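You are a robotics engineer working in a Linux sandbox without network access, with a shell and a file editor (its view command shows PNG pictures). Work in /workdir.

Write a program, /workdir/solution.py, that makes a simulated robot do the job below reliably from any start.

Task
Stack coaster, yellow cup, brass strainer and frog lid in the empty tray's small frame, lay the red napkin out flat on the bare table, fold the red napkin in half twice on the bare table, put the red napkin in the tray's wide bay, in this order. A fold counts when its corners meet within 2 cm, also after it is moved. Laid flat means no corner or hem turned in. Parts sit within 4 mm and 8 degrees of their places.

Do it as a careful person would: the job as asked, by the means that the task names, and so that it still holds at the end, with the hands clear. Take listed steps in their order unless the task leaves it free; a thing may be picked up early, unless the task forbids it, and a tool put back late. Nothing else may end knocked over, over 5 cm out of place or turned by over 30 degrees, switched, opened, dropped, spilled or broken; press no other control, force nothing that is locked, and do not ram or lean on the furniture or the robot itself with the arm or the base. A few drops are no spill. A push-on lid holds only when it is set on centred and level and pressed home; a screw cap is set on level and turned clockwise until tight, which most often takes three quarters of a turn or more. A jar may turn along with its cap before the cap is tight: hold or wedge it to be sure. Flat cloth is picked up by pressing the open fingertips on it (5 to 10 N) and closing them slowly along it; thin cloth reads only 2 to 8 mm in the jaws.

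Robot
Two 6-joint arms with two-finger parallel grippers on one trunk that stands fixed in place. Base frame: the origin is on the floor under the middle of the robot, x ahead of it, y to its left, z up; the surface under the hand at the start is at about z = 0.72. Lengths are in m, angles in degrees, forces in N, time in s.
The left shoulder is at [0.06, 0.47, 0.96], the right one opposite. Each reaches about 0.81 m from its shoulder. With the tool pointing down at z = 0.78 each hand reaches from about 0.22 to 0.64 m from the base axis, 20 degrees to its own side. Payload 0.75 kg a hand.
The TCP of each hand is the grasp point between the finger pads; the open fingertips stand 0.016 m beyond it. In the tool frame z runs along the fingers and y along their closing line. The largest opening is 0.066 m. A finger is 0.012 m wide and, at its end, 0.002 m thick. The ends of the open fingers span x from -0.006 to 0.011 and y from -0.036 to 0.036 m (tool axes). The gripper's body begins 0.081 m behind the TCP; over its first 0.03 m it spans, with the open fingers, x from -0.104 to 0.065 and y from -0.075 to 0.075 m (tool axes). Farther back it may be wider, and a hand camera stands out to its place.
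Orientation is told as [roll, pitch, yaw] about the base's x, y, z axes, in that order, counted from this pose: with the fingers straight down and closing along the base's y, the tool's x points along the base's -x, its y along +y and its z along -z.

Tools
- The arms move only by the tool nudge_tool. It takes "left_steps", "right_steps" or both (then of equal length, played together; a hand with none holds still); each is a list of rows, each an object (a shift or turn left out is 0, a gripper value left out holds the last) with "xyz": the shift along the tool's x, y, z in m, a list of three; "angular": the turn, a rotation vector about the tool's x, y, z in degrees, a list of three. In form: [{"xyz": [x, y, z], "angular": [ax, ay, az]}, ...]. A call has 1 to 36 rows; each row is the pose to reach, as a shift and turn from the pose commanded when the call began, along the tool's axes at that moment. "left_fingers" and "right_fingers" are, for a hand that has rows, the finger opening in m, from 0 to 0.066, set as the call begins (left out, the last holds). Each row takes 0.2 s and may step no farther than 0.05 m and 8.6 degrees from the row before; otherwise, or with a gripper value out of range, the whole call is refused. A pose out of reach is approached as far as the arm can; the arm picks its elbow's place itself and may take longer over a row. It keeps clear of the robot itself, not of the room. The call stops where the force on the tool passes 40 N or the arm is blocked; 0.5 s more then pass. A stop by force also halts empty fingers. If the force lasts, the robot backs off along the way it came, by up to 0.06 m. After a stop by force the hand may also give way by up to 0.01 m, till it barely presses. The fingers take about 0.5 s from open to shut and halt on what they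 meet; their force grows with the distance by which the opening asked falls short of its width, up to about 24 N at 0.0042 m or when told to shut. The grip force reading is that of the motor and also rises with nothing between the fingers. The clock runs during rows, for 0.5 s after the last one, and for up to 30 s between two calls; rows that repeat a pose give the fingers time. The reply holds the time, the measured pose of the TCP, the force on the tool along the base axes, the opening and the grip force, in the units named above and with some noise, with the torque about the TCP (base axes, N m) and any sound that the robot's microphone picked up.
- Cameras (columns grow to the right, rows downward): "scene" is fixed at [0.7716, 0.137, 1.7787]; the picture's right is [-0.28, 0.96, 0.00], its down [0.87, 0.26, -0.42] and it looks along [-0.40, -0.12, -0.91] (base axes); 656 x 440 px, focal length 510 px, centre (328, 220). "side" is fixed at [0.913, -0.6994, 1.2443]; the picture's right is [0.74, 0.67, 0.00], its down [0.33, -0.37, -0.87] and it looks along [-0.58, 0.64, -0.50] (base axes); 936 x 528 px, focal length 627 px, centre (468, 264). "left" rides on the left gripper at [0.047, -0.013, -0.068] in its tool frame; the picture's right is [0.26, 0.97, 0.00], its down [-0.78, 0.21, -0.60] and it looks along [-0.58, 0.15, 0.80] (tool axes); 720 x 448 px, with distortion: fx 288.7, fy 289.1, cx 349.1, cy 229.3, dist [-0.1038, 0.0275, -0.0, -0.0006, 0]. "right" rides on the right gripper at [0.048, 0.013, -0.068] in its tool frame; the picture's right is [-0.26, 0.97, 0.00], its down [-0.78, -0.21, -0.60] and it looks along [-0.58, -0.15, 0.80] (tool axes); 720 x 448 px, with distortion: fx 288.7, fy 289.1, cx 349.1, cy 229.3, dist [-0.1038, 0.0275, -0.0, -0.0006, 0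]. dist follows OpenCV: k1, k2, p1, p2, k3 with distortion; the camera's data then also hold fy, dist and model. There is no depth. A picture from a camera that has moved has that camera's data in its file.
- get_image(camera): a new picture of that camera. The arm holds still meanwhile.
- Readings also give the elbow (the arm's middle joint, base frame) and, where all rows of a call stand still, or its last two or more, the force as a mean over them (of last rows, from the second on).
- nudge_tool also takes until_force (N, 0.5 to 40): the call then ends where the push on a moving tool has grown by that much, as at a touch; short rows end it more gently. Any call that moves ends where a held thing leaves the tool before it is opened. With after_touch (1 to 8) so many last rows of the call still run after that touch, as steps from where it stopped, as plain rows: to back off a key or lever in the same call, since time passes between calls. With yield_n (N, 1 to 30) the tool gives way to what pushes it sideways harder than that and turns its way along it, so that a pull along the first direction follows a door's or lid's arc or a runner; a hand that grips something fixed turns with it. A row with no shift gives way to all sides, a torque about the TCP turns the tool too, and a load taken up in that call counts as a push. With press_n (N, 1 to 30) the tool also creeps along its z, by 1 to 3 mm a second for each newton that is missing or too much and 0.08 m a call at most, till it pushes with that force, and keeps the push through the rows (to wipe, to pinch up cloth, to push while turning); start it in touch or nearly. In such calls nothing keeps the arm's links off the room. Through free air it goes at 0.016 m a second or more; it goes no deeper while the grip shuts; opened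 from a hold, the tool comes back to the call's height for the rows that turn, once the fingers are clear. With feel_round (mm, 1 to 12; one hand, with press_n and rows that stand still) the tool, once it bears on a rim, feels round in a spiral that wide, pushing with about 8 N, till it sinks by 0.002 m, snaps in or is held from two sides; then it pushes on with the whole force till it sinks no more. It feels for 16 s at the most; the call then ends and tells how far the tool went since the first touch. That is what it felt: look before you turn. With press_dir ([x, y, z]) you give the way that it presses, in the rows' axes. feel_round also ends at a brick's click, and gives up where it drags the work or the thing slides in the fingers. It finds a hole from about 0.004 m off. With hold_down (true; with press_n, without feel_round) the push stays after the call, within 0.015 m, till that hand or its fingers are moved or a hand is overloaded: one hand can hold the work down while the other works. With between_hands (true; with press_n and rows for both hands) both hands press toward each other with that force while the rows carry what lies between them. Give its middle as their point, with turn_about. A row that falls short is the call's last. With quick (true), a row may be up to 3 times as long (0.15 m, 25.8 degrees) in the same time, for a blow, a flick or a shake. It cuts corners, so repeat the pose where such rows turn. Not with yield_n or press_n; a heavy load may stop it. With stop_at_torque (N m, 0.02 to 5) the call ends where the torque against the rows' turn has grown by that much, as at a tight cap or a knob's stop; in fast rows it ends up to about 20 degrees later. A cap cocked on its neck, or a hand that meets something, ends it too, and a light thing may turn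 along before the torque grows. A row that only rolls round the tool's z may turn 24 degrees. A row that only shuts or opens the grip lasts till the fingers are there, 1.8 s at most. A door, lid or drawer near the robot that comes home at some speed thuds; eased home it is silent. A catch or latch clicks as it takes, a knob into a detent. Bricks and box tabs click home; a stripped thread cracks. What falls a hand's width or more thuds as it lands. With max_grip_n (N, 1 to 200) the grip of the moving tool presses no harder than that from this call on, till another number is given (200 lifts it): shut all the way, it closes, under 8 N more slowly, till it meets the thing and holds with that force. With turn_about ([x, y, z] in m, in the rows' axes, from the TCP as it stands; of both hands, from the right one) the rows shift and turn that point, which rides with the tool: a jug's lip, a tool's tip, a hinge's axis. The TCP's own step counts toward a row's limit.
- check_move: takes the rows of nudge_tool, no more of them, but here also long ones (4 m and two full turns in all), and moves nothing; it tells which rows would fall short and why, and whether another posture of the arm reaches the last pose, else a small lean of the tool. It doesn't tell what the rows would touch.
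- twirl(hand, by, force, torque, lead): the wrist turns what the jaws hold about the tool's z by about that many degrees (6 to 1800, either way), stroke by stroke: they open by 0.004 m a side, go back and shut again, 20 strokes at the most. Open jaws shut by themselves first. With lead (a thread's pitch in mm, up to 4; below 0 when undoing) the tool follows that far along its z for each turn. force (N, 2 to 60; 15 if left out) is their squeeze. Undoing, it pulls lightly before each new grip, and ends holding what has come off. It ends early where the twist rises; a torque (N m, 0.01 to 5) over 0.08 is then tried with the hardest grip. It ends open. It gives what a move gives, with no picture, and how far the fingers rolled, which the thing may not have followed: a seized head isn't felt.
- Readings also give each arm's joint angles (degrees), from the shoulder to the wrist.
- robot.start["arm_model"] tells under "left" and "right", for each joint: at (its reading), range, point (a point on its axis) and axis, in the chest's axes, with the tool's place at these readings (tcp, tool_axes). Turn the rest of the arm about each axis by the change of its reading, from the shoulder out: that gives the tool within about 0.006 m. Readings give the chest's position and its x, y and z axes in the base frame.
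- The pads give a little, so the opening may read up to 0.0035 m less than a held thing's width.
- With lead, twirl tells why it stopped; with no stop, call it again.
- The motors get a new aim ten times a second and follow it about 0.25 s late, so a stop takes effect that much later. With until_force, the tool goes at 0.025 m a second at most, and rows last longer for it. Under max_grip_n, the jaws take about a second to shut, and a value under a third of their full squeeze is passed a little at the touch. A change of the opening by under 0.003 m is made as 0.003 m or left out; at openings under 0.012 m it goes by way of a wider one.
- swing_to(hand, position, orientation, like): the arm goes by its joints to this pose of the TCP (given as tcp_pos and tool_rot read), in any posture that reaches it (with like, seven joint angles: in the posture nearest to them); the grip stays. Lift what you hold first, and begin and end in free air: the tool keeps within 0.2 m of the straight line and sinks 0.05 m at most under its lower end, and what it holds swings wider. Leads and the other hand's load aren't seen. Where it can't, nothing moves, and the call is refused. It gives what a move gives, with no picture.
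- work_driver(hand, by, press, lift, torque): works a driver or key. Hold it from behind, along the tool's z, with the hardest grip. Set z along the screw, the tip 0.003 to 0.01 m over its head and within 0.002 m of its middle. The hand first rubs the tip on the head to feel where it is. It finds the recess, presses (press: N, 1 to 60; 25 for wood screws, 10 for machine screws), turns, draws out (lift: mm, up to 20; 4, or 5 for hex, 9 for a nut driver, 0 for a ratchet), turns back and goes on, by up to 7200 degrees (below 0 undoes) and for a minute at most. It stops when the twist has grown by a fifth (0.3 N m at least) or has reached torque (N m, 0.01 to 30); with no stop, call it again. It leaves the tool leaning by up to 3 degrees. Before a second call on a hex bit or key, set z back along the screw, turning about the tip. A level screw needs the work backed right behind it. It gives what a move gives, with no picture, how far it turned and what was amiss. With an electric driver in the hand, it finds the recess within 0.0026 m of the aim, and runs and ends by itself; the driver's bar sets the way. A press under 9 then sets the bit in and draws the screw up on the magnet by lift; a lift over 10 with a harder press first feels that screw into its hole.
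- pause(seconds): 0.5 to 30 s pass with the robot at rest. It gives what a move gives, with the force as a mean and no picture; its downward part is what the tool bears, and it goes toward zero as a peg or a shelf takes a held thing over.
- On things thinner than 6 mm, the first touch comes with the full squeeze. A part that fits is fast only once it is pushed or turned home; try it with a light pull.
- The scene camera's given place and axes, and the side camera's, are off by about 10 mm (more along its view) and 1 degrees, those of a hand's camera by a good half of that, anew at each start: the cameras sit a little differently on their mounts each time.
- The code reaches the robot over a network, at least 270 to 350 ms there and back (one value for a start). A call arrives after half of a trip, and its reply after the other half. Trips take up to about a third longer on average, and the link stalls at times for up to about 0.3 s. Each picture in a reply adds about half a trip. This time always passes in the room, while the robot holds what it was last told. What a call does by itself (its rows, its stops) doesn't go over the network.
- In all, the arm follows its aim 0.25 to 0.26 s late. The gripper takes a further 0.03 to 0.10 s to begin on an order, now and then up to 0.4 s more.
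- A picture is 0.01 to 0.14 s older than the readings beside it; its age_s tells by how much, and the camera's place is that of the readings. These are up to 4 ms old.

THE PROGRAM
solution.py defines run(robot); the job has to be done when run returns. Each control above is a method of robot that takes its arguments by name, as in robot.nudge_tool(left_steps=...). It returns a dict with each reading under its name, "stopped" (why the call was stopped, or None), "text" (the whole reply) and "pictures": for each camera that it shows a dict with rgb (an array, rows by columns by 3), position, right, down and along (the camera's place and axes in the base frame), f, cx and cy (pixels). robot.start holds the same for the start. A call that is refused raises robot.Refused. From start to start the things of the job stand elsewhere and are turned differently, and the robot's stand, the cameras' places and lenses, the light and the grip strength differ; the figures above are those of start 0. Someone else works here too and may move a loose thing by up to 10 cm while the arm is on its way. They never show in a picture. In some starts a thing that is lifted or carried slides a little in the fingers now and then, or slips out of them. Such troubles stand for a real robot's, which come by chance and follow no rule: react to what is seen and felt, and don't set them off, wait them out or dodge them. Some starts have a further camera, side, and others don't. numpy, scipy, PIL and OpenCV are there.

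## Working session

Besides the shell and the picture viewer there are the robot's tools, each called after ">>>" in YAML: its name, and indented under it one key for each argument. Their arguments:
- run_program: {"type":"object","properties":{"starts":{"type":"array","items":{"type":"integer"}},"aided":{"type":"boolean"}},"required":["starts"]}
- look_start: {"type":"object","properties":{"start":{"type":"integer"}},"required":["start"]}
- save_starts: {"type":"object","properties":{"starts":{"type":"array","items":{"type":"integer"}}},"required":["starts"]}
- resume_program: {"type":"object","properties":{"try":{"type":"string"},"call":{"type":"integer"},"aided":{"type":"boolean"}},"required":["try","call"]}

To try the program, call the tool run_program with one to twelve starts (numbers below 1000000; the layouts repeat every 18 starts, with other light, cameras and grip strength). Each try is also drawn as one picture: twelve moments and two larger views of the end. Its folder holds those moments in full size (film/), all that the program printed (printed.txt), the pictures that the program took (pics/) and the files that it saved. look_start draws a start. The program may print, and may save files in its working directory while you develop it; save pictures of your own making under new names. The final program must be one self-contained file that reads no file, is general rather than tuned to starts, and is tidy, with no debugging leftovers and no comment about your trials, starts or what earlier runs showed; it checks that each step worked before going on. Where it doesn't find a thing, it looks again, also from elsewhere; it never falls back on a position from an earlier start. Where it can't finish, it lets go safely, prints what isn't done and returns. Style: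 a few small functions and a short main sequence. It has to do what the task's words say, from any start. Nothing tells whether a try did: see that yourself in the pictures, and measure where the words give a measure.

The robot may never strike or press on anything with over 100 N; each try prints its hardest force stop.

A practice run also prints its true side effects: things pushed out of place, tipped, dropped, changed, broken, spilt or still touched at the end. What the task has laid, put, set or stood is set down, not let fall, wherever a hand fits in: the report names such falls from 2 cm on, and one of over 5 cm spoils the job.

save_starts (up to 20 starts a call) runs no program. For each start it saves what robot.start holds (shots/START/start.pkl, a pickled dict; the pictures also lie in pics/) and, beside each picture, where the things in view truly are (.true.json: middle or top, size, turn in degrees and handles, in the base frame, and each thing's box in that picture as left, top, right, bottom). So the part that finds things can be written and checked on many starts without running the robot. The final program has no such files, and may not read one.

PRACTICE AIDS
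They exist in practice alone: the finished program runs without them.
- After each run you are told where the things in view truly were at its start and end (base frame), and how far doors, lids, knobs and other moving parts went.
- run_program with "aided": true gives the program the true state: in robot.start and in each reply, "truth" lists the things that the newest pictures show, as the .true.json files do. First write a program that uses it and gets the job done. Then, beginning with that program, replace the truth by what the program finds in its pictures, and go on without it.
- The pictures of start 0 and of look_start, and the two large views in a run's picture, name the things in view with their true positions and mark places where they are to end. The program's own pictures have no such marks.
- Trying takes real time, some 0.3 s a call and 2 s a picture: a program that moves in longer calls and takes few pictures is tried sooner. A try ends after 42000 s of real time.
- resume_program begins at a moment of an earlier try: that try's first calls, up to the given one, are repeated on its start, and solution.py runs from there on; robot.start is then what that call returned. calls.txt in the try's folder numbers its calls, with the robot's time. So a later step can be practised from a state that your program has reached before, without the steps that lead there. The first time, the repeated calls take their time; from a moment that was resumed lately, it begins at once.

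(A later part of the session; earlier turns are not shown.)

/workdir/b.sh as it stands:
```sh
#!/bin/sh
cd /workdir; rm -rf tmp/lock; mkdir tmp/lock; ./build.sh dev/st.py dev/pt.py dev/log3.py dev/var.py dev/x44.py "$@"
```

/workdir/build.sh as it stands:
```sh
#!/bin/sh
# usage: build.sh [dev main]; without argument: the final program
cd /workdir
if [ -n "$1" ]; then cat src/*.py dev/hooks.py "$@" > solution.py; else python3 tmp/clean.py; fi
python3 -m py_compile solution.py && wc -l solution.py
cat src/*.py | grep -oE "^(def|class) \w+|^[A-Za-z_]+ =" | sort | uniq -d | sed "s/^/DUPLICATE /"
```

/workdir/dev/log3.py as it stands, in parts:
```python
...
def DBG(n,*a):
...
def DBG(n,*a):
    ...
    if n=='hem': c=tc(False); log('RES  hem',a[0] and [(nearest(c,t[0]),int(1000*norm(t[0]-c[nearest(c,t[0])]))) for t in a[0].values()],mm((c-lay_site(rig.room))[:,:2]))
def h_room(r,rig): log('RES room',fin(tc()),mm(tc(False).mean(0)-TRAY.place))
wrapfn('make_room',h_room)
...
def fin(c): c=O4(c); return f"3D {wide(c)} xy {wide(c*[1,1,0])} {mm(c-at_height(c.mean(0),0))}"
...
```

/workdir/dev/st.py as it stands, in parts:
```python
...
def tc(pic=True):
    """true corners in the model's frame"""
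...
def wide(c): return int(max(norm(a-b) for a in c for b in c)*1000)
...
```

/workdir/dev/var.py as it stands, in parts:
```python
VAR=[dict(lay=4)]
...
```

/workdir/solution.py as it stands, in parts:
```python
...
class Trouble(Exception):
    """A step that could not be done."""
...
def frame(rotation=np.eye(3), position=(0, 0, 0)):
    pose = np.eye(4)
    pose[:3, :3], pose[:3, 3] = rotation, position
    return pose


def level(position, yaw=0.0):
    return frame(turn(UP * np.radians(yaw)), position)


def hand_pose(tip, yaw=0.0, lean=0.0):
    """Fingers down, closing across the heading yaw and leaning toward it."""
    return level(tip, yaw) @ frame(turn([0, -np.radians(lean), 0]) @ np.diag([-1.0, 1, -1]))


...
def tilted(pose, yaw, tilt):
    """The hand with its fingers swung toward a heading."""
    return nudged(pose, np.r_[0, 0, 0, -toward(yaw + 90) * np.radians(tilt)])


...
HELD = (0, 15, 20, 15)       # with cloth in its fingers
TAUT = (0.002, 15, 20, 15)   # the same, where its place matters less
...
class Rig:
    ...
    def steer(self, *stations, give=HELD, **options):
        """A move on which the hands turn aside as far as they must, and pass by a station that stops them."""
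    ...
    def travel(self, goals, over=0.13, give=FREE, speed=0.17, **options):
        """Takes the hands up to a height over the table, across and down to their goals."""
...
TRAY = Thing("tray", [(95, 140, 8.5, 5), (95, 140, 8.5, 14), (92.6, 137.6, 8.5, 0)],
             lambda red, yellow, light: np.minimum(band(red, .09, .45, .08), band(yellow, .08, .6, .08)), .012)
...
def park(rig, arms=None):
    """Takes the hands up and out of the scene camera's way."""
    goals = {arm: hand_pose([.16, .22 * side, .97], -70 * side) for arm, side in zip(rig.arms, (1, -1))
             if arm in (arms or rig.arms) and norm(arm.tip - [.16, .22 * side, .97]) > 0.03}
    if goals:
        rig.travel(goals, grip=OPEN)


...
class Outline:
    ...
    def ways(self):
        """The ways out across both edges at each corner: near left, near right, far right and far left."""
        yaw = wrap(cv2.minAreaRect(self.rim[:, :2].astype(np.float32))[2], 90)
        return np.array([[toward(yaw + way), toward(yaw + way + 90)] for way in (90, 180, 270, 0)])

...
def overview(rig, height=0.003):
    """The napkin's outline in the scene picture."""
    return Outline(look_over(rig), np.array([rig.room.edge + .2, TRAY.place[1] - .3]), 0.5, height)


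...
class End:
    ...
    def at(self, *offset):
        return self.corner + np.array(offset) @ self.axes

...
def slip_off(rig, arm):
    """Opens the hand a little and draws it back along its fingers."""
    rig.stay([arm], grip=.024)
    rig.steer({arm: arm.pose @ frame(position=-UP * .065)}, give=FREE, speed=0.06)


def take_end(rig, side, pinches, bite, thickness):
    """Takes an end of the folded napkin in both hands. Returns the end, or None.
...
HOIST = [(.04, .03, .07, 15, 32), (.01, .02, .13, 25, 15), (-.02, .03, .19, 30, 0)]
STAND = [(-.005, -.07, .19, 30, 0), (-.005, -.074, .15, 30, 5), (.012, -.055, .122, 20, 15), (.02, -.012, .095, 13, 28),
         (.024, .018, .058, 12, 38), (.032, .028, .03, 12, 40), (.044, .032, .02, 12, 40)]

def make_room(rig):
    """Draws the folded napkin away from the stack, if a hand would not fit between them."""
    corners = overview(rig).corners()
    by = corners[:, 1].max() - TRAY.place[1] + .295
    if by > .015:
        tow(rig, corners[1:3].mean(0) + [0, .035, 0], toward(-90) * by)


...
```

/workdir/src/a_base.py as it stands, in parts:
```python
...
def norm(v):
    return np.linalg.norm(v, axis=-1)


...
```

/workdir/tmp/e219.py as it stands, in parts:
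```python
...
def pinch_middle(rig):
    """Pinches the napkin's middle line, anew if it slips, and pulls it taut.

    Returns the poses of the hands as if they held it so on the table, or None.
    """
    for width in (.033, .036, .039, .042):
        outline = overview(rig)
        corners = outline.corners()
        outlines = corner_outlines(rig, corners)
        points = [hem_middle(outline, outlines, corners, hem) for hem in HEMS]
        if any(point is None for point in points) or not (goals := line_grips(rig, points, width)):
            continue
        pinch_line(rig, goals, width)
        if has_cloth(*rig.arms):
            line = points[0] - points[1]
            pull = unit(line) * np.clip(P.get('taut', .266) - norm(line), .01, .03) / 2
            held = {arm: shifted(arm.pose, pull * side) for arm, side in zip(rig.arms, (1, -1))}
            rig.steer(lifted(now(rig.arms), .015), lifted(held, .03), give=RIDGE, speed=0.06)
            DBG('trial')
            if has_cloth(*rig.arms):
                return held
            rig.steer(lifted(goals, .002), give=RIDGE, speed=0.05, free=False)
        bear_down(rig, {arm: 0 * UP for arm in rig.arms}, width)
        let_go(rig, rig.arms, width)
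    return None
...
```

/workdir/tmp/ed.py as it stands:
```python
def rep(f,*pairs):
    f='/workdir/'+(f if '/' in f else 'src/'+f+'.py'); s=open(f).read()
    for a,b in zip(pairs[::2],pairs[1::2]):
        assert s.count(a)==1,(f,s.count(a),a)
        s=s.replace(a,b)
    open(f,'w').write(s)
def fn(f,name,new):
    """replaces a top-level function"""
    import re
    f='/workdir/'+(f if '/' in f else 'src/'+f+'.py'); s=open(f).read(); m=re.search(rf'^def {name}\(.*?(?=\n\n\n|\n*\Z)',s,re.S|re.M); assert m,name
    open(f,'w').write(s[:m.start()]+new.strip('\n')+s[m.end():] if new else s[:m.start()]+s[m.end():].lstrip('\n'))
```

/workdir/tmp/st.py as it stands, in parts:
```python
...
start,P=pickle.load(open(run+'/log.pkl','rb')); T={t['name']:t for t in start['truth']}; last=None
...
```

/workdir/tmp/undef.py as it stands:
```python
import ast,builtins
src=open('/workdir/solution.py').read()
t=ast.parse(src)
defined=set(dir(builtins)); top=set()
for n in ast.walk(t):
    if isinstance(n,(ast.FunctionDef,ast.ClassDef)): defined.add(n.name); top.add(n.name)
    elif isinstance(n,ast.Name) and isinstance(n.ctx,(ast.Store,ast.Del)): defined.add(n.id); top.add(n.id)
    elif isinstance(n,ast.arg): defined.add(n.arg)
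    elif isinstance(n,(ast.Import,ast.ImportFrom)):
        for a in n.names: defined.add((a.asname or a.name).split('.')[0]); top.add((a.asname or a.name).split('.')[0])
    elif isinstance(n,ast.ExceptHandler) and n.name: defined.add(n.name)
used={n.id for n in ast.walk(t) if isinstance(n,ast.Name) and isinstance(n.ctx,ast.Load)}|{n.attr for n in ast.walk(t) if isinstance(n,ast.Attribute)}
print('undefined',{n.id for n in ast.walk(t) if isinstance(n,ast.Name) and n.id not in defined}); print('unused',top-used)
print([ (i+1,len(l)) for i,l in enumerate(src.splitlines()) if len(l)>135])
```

```bash
cd /workdir && ls runs/253_start441; grep -n "get_image" runs/253_start441/calls.txt | tail -14 | cut -c1-200; sed -n 335,337p runs/253_start441/calls.txt | cut -c1-400; grep -n "'ear'" dev/*.py | cut -c1-250; for r in 248 249 251; do for d in runs/${r}_*; do echo -n "${d#runs/} "; grep ^RES $d/dev.txt | grep -B1 -m1 " ear " | cut -c5-120 | sed 's/, /,/g; s/  */ /g' | tr '\n' ' '; echo; done; done | grep ear
```

```text
calls.txt
film
film.png
pics
printed.txt
solution.py
275:275 551.6 s get_image
276:276 552.2 s get_image
279:279 563.8 s get_image
293:293 587.0 s get_image
299:299 600.3 s get_image
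302:302 605.9 s get_image
304:304 610.3 s get_image
306:306 613.4 s get_image
316:316 633.6 s get_image
317:317 634.3 s get_image
324:324 651.3 s get_image
327:327 661.4 s get_image
338:338 677.3 s get_image
355:355 724.6 s get_image
335 673.5 s nudge_tool
336 674.7 s nudge_tool
337 676.9 s nudge_tool
dev/log3.py:69:    if n=='ear': log('RES  ear',mm([a[0]]))
dev/x36.py:71:    ih=c[near].mean(0)-A.tip; ear=Q.get('ear',np.hypot(ih@u,ih[2]*.8)); depth=max(-ih@v,.01); log('RES ear',mm([ear,depth])); span=Q.get('span',.135)-depth-.012; slope0=Q.get('slope',33); s1=Q.get('s1',42)
248_start386  taken True [0.002,0.002] [[-14,4,-28],[-17,-2,-31]] [40,21,95]  ear [33] 
248_start387  taken True [0.0016,0.0019] [[-30,7,-25],[-28,-5,-34]] [40,23,100]  ear [35] 
248_start388  taken True [0.0018,0.0018] [[-27,-2,-11],[-19,-1,-32]] [41,23,95]  ear [33] 
248_start390  taken True [0.0019,0.0019] [[-25,7,-22],[-25,6,-33]] [39,21,95]  ear [36] 
248_start391  taken True [0.002,0.0017] [[-26,7,-28],[-29,-7,-30]] [40,23,95]  ear [31] 
248_start392  taken True [0.0022,0.0019] [[-34,1,-30],[-26,-4,-54]] [41,23,95]  ear [46] 
248_start393  taken True [0.0019,0.0019] [[-28,-15,-5],[-1,-44,-25]] [38,22,95]  ear [31] 
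248_start394  taken True [0.0018,0.0019] [[-28,7,-40],[-30,-1,-48]] [40,24,98]  ear [45] 
248_start395  taken True [0.0015,0.0019] [[-24,9,-34],[-25,-2,-35]] [39,23,101]  ear [37] 
248_start396  taken True [0.0019,0.0016] [[-24,4,-53],[-26,-3,-51]] [40,23,95]  ear [46] 
248_start397  taken True [0.0018,0.0018] [[-34,3,-26],[-34,-12,-29]] [44,24,99]  ear [46] 
249_start398  taken True [0.0021,0.002] [[-33,1,-14],[-18,-2,-43]] [45,24,95]  ear [35] 
249_start399  taken True [0.0021,0.0018] [[-29,6,-18],[-31,-4,-31]] [41,23,95]  ear [42] 
249_start400  taken True [0.0019,0.0019] [[-17,7,-42],[-20,-3,-42]] [41,23,104]  ear [43] 
249_start401  taken True [0.002,0.0017] [[-27,6,-22],[-25,-7,-35]] [42,24,95]  ear [31] 
249_start402  taken True [0.0019,0.0019] [[-42,-7,-8],[-36,-6,-31]] [43,25,95]  ear [41] 
249_start403  taken True [0.0019,0.0019] [[-24,7,-44],[-29,0,-35]] [43,24,95]  ear [46] 
249_start404  taken True [0.002,0.0017] [[-21,0,-35],[-23,-1,-42]] [44,25,99]  ear [39] 
249_start405  taken True [0.0018,0.0019] [[-28,13,0],[-30,-2,-35]] [43,22,95]  ear [35] 
249_start407  taken True [0.002,0.0018] [[-21,8,-39],[-24,-1,-43]] [41,23,108]  ear [43] 
249_start412  taken True [0.0019,0.0019] [[-29,5,-34],[-29,3,-43]] [39,25,102]  ear [38] 
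251_start409  taken True [0.002,0.0016] [[-25,8,-42],[-28,-4,-40]] [41,25,95]  ear [42] 
251_start410  taken True [0.002,0.002] [[-27,8,-45],[-24,-14,-19]] [42,27,95]  ear [46] 
251_start411  taken True [0.0021,0.0018] [[-27,-2,-47],[-27,-14,-28]] [41,24,95]  ear [46] 
251_start413  taken True [0.0019,0.0017] [[-20,7,-37],[-24,0,-37]] [40,22,108]  ear [43] 
251_start415  taken True [0.0022,0.002] [[-28,8,-32],[-24,-5,-35]] [42,23,102]  ear [46] 
251_start416  taken True [0.0022,0.0019] [[-33,-3,-13],[-28,-12,-29]] [45,23,95]  ear [31] 
251_start417  taken True [0.002,0.002] [[-20,-2,-21],[-17,-13,-21]] [41,22,102]  ear [39] 
251_start418  taken True [0.002,0.0018] [[-26,2,-37],[-27,-10,-31]] [42,25,100]  ear [39] 
251_start419  taken True [0.0015,0.0019] [[-28,5,-29],[-21,-5,-47]] [41,24,95]  ear [44] 
251_start420  taken True [0.0021,0.0018] [[-22,2,-6],[-36,-14,-39]] [44,22,95]  ear [42] 
251_start421  taken True [0.0023,0.002] [[6,4,-71],[-40,-12,-41]] [42,25,101]  ear [46] 
```

```bash
cd /workdir && cat > tmp/opt.py <<'E'
import numpy as np,glob,re,json
E={};exec(open('tmp/m253.py').read().split('for k,c')[0],E)
C=[np.array(c)[[1,0,3,2],:2]*1000 for c in (E['E0']['D']|E['D']).values()]
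for r in (248,249,251):
  for f in glob.glob(f'runs/{r}_*/dev.txt'):
    m=re.search(r'RES STOW 3D \d+ xy \d+ (\[\[.*?\]\])',open(f).read())
    if m: C.append(np.array(json.loads(m.group(1)))[:,:2]*1.)
C=np.array(C); print(len(C)); rng=np.random.default_rng(0)
for dx in (-4,-2,0,2):
  row=[]
  for dy in (0,2,4,6,8,10,12):
    c=C[None]+rng.normal(0,1.5,(300,)+C.shape); c[:,:,2:]+=[dx,dy]
    row.append((np.linalg.norm(c[:,:,:,None]-c[:,:,None],axis=-1).max((2,3))<=20).mean())
  print(dx,np.round(row,2))
E
python3 tmp/opt.py
```

```text
56
-4 [0.35 0.38 0.4  0.41 0.41 0.4  0.38]
-2 [0.39 0.41 0.43 0.43 0.42 0.4  0.38]
0 [0.41 0.43 0.44 0.44 0.43 0.41 0.38]
2 [0.41 0.44 0.45 0.44 0.43 0.41 0.38]
```

```bash
cd /workdir && cat dev/var.py dev/x44.py | cut -c1-240; sed -n '88,120p' dev/log3.py | cut -c1-260; grep -n "TRAY = " -A8 src/*.py | cut -c1-200; grep -n "def strain" -A10 src/b2_robot.py; for r in 249 251 252 253; do stat -c '%y' runs/${r}_*/calls.txt | cut -c12-16 | sort | tr '\n' ' '; echo; done; wc -l runs/251_*/calls.txt | head -12 | awk '{printf $1" "}'
```

```text
VAR=[dict(lay=4)]
def variant(robot):
    for k in range(999):
        try: os.mkdir(f'/workdir/tmp/lock/{k}'); break
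        except FileExistsError: pass
    return dict(lay=6,pics=0)|VAR[k%len(VAR)]
def slk(rig):
    goal=now(rig.arms); u=unit(rig.left.tip-rig.right.tip)
    for k in range(20):
        d=norm(rig.left.tip-rig.right.tip)
        goal[rig.left]=shifted(goal[rig.left],goal[rig.right][:3,3]+u*(d-.005)-goal[rig.left][:3,3])
        rig.move(goal); e=norm(rig.left.tip-rig.right.tip); log('RES slk',round(e*1000,1),round((e-d)*1000,1),mm(rig.right.tip-goal[rig.right][:3,3]))
        if e<d-.003: break
def rel(rig,wl=.026,wr=.012,order='both',way=.083,z=0,speed=.04):
    G=(.002,15,20,15); Y=toward(90)
    if z: rig.steer({rig.right:shifted(rig.right.pose,UP*z)},give=G,speed=.04,free=False)
    for arms in {'both':[rig.arms],'rl':[[rig.right],[rig.left]],'lr':[[rig.left],[rig.right]]}[order]:
        for a in arms[::-1]: rig.stay([a],grip=wl if a is rig.left else wr)
        DBG('off',rig.right); rig.look(rig.right)
        for sh in (.3,.7):
            rig.steer({a:shifted(a.pose,Y*way*sh) for a in arms},give=G,speed=speed); DBG('off',rig.right); rig.look(rig.right)
    rig.steer(lifted(now(rig.arms),.07),give=FREE); DBG('off',rig.right); rig.look(rig.right)
def tk(rig):
    make_room(rig); take_end(rig,-1,P.get('along3',.05),P.get('outside',.009),.05,P.get('tilt3',11),0)
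def run(robot):
    P.update(popq() if robot.start['t']>1 else variant(robot)); log('RES P',P)
    R,rig,tag,X=begin(robot,P.get('force')); HAS.update(rig=rig,o1=X.get('o1'))
    try:
        if 'x' in P: eval(P['x']); dump(R); return
        if tag is None:
            survey(rig)
            for p in PARTS: stack(rig,p)
            park(rig); rig.look(); log('RES final',[trel(p)[:2] for p in PARTS]); sv('stacked'); tag='stacked'
        if tag in('stacked','laid'): lay_out(rig); fold_once(rig); tag='t1'
        if tag=='t1':
            if not overview(rig).fills(.283,.143,.035): raise Trouble('F1')
            fold_again(rig)
            if not overview(rig).fills(.145,.14,.04): raise Trouble('F2')
        try: stow(rig)
        finally: look_over(rig); h_stow(0,rig)
    except Trouble as e: log('RES Trouble',e); tc()
    except Exception: log('RES Error',traceback.format_exc()[-600:])
    dump(R)
def fin(c): c=O4(c); return f"3D {wide(c)} xy {wide(c*[1,1,0])} {mm(c-at_height(c.mean(0),0))}"
def h_f2(r,rig): log('RES F2',r,fin(tc())); shot()
def h_stow(r,rig):
    top(HAS['view'],apply(TRAY.pose,[0,.02,0]),.01); c=tc(); t=SPY[0].T['red napkin']; g=(TRAY.place-tfoot(TRAY))*[1,1,0]; bay=apply(TRAY.pose,[0,.044,0])
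    b=(np.array(t['corners'])+g-bay)[:,:2]; log('RES STOW',fin(c),'box',mm(b.min(0)),mm(b.max(0)),tn())
def staged(name,hook,tag):
    wrapfn(name,hook); f=globals()[name]
    def g(rig,*a):
        r=f(rig,*a)
        sv(tag,args=a)
        return r
    globals()[name]=g
staged('lay_out',h_lay,'laid'); staged('fold_once',h_f1,'t1'); staged('fold_again',h_f2,'t2')
src/c_vision.py:269:TRAY = Thing("tray", [(95, 140, 8.5, 5), (95, 140, 8.5, 14), (92.6, 137.6, 8.5, 0)],
src/c_vision.py-270-             lambda red, yellow, light: np.minimum(band(red, .09, .45, .08), band(yellow, .08, .6, .08)), .012)
src/c_vision.py-271-DISH = Thing("dish", [(86, 86, 21, 19), (75, 75, 21, 0)],
src/c_vision.py-272-             lambda red, yellow, light: np.maximum(red / .5, band(yellow, .12, .6, .1)), .02)
src/c_vision.py-273-COASTER = Thing("coaster", [(40 - inset, 27 - inset, 2.6 - inset, z) for inset, z in
src/c_vision.py-274-                            ((2.5, 0), (.7, .7), (0, 2.5), (0, 11.5), (.7, 13.3), (2.5, 14))] + turned((24, 17)),
src/c_vision.py-275-                lambda red, yellow, light: np.minimum(-light / .5, band(red - yellow, .06, .35, .08)), .01,
src/c_vision.py-276-                lambda warmth, red, yellow, light: (red - yellow) / 2 - light / 40)
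src/c_vision.py-277-CUP = Thing("cup", turned((26.2, 50), (27.6, 48), (27.3, 20), (25.5, 14), (20, 4)),
154:    def strain(self, stations):
155-        """By how much both hands would pass their limits at these stations, all in all."""
156-        poses = {arm: np.array([station[arm] for station in stations]) for arm in self.arms}
157-        return norm(self.room.strain(poses, {arm: arm.width for arm in self.arms}, self.arms).max(0))
158-
159-    def ease(self, stations, give, grip=None):
160-        """The stations, changed so as to keep clear and in reach, and the worst strain that is left."""
161-        eased, change, worst = [], None, 0.0
162-        widths = {arm: arm.width if grip is None or arm not in stations[0] else grip for arm in self.arms}
163-        for goals in stations:
164-            poses, change, strain = self.room.ease(now(self.arms) | goals, widths, {arm: give for arm in goals}, change)
00:00 00:00 00:00 00:00 00:00 00:00 00:00 00:00 00:00 00:00 00:00 00:00 
00:00 00:00 00:00 00:00 00:00 00:00 00:00 00:00 00:00 00:00 00:00 00:00 
00:00 00:00 00:00 00:00 00:00 00:00 00:00 00:00 00:00 00:00 00:00 00:00 
00:00 00:00 00:00 00:00 00:00 00:00 00:00 00:00 00:00 00:00 00:00 00:00 
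386 397 464 416 541 358 362 407 371 376 442 901 
```

```bash
cd /workdir && cat > tmp/cal.py <<'E'
import numpy as np,glob,re,json,sys
J=json.loads
for r in sys.argv[1:]:
  for f in sorted(glob.glob(f'runs/{r}_*/dev.txt')):
    t=open(f).read()
    def ov(tag):
        m=re.search(r'RES '+tag+r' .*?overview [\d.]+ (\[.*?\]) \S+ ([\d.]+) (\[.*?\])',t,re.S); return m and ' '.join(m.groups()).replace(', ',',')
    def dd(tag):
        m=re.search(r'RES '+tag+r'.*? xy (\d+) (\[\[.*?\]\])',t)
        if not m: return None,None
        c=np.array(J(m.group(2))); return '%s d%+.0f'%(m.group(1),c[2:,1].mean()-c[:2,1].mean()),c
    a,_=dd('F2'); b,c=dd('STOW'); loss=None
    h=re.findall(r'carry lay .*?(\[\[.*\]\])',t)
    if h and c is not None:
        l=np.linalg.norm(np.array(J(h[-1]))[:,1:],axis=1); e=c[:,1]-l; loss=(e-e[1]).round().astype(int)
    v=re.search(r"'v': (\d+)",t)
    print(f[14:17],v and v.group(1),'F1',ov('F1'),'| F2',ov('F2'),a,'| end',b,loss,'takes',len(re.findall(r'RES end -1',t)),*re.findall(r'RES (?:Trouble|Error) (.*)',t))
E
python3 tmp/cal.py 248 249 251
```

```text
386 None F1 [140,287] 0.91 [136,263,120,285] | F2 [142,144] 0.91 [129,133,135,139] 21 d-3 | end 22 d-12 [  0   0  -2 -11] takes 1
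387 None F1 [137,284] 0.92 [132,271,118,281] | F2 [136,142] 0.89 [134,109,134,134] 13 d+5 | end 21 d+8 [-27   0   0  -8] takes 1
388 None F1 [138,286] 0.92 [132,273,108,283] | F2 [140,142] 0.91 [138,115,135,131] 15 d+2 | end 23 d+4 [-24   0 -16  -4] takes 1
389 None F1 None | F2 None None | end None None takes 0 cannot find the lid
390 None F1 [142,281] 0.92 [125,270,121,274] | F2 [142,142] 0.9 [130,128,137,141] 14 d-6 | end 6 d-4 None takes 4 cannot pick up the folded napkin
391 None F1 [138,289] 0.91 [132,277,122,283] | F2 [141,146] 0.91 [139,121,134,134] 18 d+8 | end 14 d-3 [  0   0  -7 -12] takes 1
392 None F1 [137,287] 0.91 [133,274,113,279] | F2 [150,152] 0.86 [118,147,134,137] 25 d+10 | end 50 d-20 [  3   0  -5 -10] takes 4
393 None F1 [139,283] 0.88 [135,258,116,278] | F2 [149,157] 0.79 [145,105,124,157] 146 d-62 | end 209 d-78 [   6    0   -3 -251] takes 2
394 None F1 [138,293] 0.91 [134,279,122,285] | F2 [144,144] 0.92 [121,125,136,137] 21 d+14 | end 17 d+10 [ 1  0 -3 -4] takes 1
395 None F1 [138,291] 0.91 [133,279,129,273] | F2 [140,145] 0.9 [134,118,134,133] 17 d+4 | end 18 d-7 [ -1   0  -7 -13] takes 1
396 None F1 [138,288] 0.91 [134,266,125,282] | F2 [147,147] 0.9 [117,138,135,139] 23 d+14 | end 13 d+1 [  3   0  -8 -10] takes 1
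397 None F1 [138,287] 0.87 [134,258,115,281] | F2 [143,147] 0.86 [134,115,132,140] 24 d-12 | end 41 d-26 [24  0  1 -4] takes 4
398 None F1 [143,288] 0.9 [132,276,118,287] | F2 [142,147] 0.88 [135,111,133,139] 23 d-5 | end 30 d-16 [  1   0  -7 -12] takes 1
399 None F1 [138,284] 0.91 [135,264,120,282] | F2 [142,146] 0.88 [133,120,138,142] 42 d+5 | end 39 d-2 [-25   0  -6 -15] takes 1
400 None F1 [135,289] 0.91 [135,266,130,273] | F2 [138,141] 0.91 [132,118,132,132] 17 d-1 | end 19 d-8 [19  0  2  2] takes 1
401 None F1 [136,288] 0.9 [119,267,115,287] | F2 [142,144] 0.92 [125,136,136,133] 48 d+14 | end 53 d+10 [-30   0  -7 -10] takes 1
402 None F1 [136,289] 0.92 [133,274,114,286] | F2 [140,148] 0.9 [137,122,134,144] 15 d-6 | end 21 d-12 [ 5  0 -4 -4] takes 1
403 None F1 [151,289] 0.88 [146,280,132,269] | F2 [145,155] 0.86 [149,111,138,134] 46 d-14 | end 70 d-48 [ -3   0 -64 -26] takes 6
404 None F1 [137,285] 0.93 [132,272,120,280] | F2 [141,142] 0.92 [128,132,134,137] 11 d+0 | end 22 d-11 [  3   0  -5 -10] takes 1
405 None F1 [138,286] 0.89 [131,266,111,285] | F2 [127,147] 0.85 [134,100,138,121] 40 d-10 | end 35 d-20 [  2   0 -15 -35] takes 2
406 None F1 None | F2 None None | end None None takes 0 the napkin does not lie flat
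407 None F1 [139,287] 0.92 [134,277,127,277] | F2 [142,146] 0.9 [134,122,134,134] 17 d+8 | end 13 d+5 [ 1  0 -2 -5] takes 1
408 None F1 None | F2 None None | end None None takes 0 the napkin does not lie flat
412 None F1 [141,291] 0.91 [138,277,127,284] | F2 [145,145] 0.9 [139,120,136,143] 11 d+1 | end 14 d+1 [-1  0 -5 -8] takes 1
409 None F1 [138,283] 0.93 [129,274,132,274] | F2 [137,143] 0.94 [132,127,137,133] 8 d+4 | end 18 d-11 [  2   0  -7 -11] takes 1
410 None F1 [139,287] 0.91 [132,277,132,275] | F2 [141,149] 0.93 [127,143,135,137] 18 d+14 | end 16 d+7 [  0   0  -5 -10] takes 1
411 None F1 [144,282] 0.93 [138,272,132,270] | F2 [148,156] 0.88 [149,109,144,136] 45 d-8 | end 51 d-23 [  2   0  -6 -47] takes 1
413 None F1 [136,282] 0.92 [129,270,130,270] | F2 [138,141] 0.93 [134,126,134,133] 11 d+2 | end 22 d-10 [ 10   0  -7 -11] takes 1
414 None F1 [257,278] 0.88 [252,271,209,269] | F2 None None | end None None takes 0 F1
415 None F1 [138,283] 0.9 [132,260,128,269] | F2 [139,145] 0.9 [128,141,132,127] 10 d+4 | end 10 d-2 [ 0  0 -3 -6] takes 1
416 None F1 [138,283] 0.93 [127,277,132,268] | F2 [141,157] 0.88 [150,116,134,134] 39 d-14 | end 29 d-20 [ -3   0 -17 -37] takes 1
417 None F1 [137,284] 0.92 [133,275,133,268] | F2 [141,150] 0.91 [120,134,135,138] 51 d-6 | end 17 d+6 [  0   0 -16  -1] takes 1
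418 None F1 [136,285] 0.9 [132,268,128,269] | F2 [142,143] 0.91 [135,114,131,139] 25 d+0 | end 10 d-1 [ 0  0 -4 -9] takes 1
419 None F1 [136,283] 0.89 [134,268,107,278] | F2 [139,141] 0.93 [126,132,131,131] 20 d+12 | end 16 d+2 [13  0 -1 -1] takes 1
420 None F1 [137,295] 0.88 [118,274,118,265] | F2 [145,151] 0.83 [145,113,137,122] 64 d-20 | end 98 d-36 [  3   0  14 -31] takes 1 the napkin has come unfolded
421 None F1 [147,292] 0.79 [146,233,104,272] | F2 [142,164] 0.78 [153,113,129,104] 113 d+18 | end 91 d-14 None takes 8 cannot pick up the folded napkin
```

```bash
cd /workdir && grep -h "RES STOW" runs/251_*/dev.txt runs/249_*/dev.txt | sed 's/.*box//; s/(.*//' | tr '\n' ';'; echo
cd tmp && python3 - <<'E'
from ed import *
rep('h_turn','''def make_room(rig):
    """Draws the folded napkin away from the stack, if a hand would not fit between them."""
    corners = overview(rig).corners()
''','''def make_room(rig, corners):
    """Draws the folded napkin away from the stack, if a hand would not fit between them."""
''','''    make_room(rig)
    end = take_end(rig, -1, [(.05, .009, 11), (.02, .009, 9), (.014, .012, 5), (.014, .01, 7)] * 2, P.get('bite3', .05), .00215)
''','''    outline = overview(rig)
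    excess = 1.5 * (np.ptp(outline.rim @ outline.ways()[0, 0]) - .143)    # of the upper half over the lower one
    bite = .05 + np.clip(excess, 0, .012)
    make_room(rig, outline.corners())
    end = take_end(rig, -1, [(bite, .009, 11), (.02, .009, 9), (.014, .012, 5), (.014, .01, 7)] * 2, bite, .00215)
''')
E
cd .. && sed -i 's/def h_room(r,rig):/def h_room(r,rig,*a):/' dev/log3.py && cat > dev/x50.py <<'E'
VAR[:]=[dict(lay=3,v=k) for k in (0,1,2,3)]
KN=[(.015,.02,40),(.015,.013,55),(.003,.012,40),(.003,.02,57)]
def cycle(rig,tray,k):
    def hand(place, x, y, height, lean, tilt):
        return {rig.left: place @ tilted(hand_pose([x, y, height], 0, lean), -90, tilt)}
    outline = overview(rig); L=np.ptp(outline.rim @ outline.ways()[0, 0])
    bite = .05 + np.clip(1.5*(L-.143), 0, .012); log('RES CYC',k,int(L*1000),fin(tc()))
    if wide(tc()*[1,1,0])>60: raise Trouble('wide')
    make_room(rig, outline.corners())
    end = take_end(rig, -1, [(bite, .009, 11), (.02, .009, 9)][:2-tray], bite, .00215)
    if not end: raise Trouble("cannot pick up")
    slip_off(rig, rig.right); park(rig, [rig.right])
    here, bay = level(end.at(.07, .07, 0), end.yaw + 90), TRAY.pose @ frame(position=[0, .044, .006])
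    rig.steer(*[hand(here, *station) for station in HOIST], speed=0.08)
    if tray: rig.travel(hand(bay, 0, -.02, .28, 30, 0), over=.29, give=HELD, speed=0.12)
    else: bay=level(end.at(.075, .07, 0), 0)
    pull,h,t=KN[k]
    for way in (STAND[:2], STAND[2:4], STAND[4:-1]+[(.044,.032,.02,12,(40+t)/2),(.044,.032+pull,h,12,t)]):
        rig.steer(*[hand(bay, *station) for station in way], give=TAUT, speed=0.07)
    DBG('carry', 'lay')
    slip_off(rig, rig.left)
    log('RES REL',k,fin(tc()))
def stow(rig):
    cycle(rig,False,P['v']); cycle(rig,True,[1,0,1,1][P['v']])
E
./b.sh dev/x50.py; python3 -c "import solution as s; print(s.VAR, s.stow, s.cycle)"; python3 tmp/undef.py; grep -n "^def wide\|^def tc" -A3 solution.py | cut -c1-220
```

```text
 [-62, -66] [76, 75] ; [-67, -69] [75, 73] ; [-86, -80] [94, 88] ; [-71, -59] [72, 79] ; [-84, -76] [89, 89] ; [-84, -86] [89, 69] ; [-59, -73] [79, 76] ; [-62, -77] [85, 78] ; [-71, -52] [82, 85] ; [-81, -53] [83, 57] ; [-38, -505] [98, -359] ; [-78, -78] [82, 86] ; [-67, -81] [83, 69] ; [-64, -58] [89, 83] ; [-63, -71] [75, 82] ; [-67, -77] [77, 80] ; [-78, -74] [70, 89] ; [-66, -62] [89, 89] ; [-82, -61] [84, 90] ; [-60, -69] [77, 74] ; [-61, -71] [78, 72] ;
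2349 solution.py
[{'lay': 3, 'v': 0}, {'lay': 3, 'v': 1}, {'lay': 3, 'v': 2}, {'lay': 3, 'v': 3}] <function stow at 0x7f04a43a0360> <function cycle at 0x7f04a4398720>
undefined set()
unused {'tilted0', 'nap', 'tk', 'builtins', 'sloc', 'seecorner', 'pre', 'scoop', 'dsweep', '__getattr__', '__init__', 'spread4', 'slk', 'JL', 'scenepts', 'devrig', '_'}
[(2002, 432), (2006, 187), (2031, 145), (2045, 157), (2049, 158), (2075, 149), (2092, 145), (2103, 181), (2116, 149), (2131, 321), (2182, 191), (2186, 171), (2196, 137), (2198, 148), (2217, 219), (2223, 165), (2226, 215), (2231, 208), (2242, 174), (2247, 136), (2249, 234), (2253, 233), (2254, 149), (2255, 154), (2257, 189), (2263, 243), (2265, 170), (2273, 154), (2294, 150)]
2150:def tc(pic=True):
2151-    """true corners in the model's frame"""
2152-    R=SPY[0]
2153-    if pic:
--
2164:def wide(c): return int(max(norm(a-b) for a in c for b in c)*1000)
2165-TOPS=[]
2166-def top(view,mid,h=.003,r=.16):
2167-    x,y=np.meshgrid(np.arange(r,-r,-r/150),np.arange(r,-r,-r/150),indexing='ij'); pts=np.dstack([x+mid[0],y+mid[1],0*x+TABLE+h])
```

```bash
cd /workdir && sed -i 's/frame(position=\[0, .044, .006\])/frame(position=[0, .044-KN[k][0]\/2, .006])/' dev/x50.py && ./b.sh dev/x50.py
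```

```text
2349 solution.py
```

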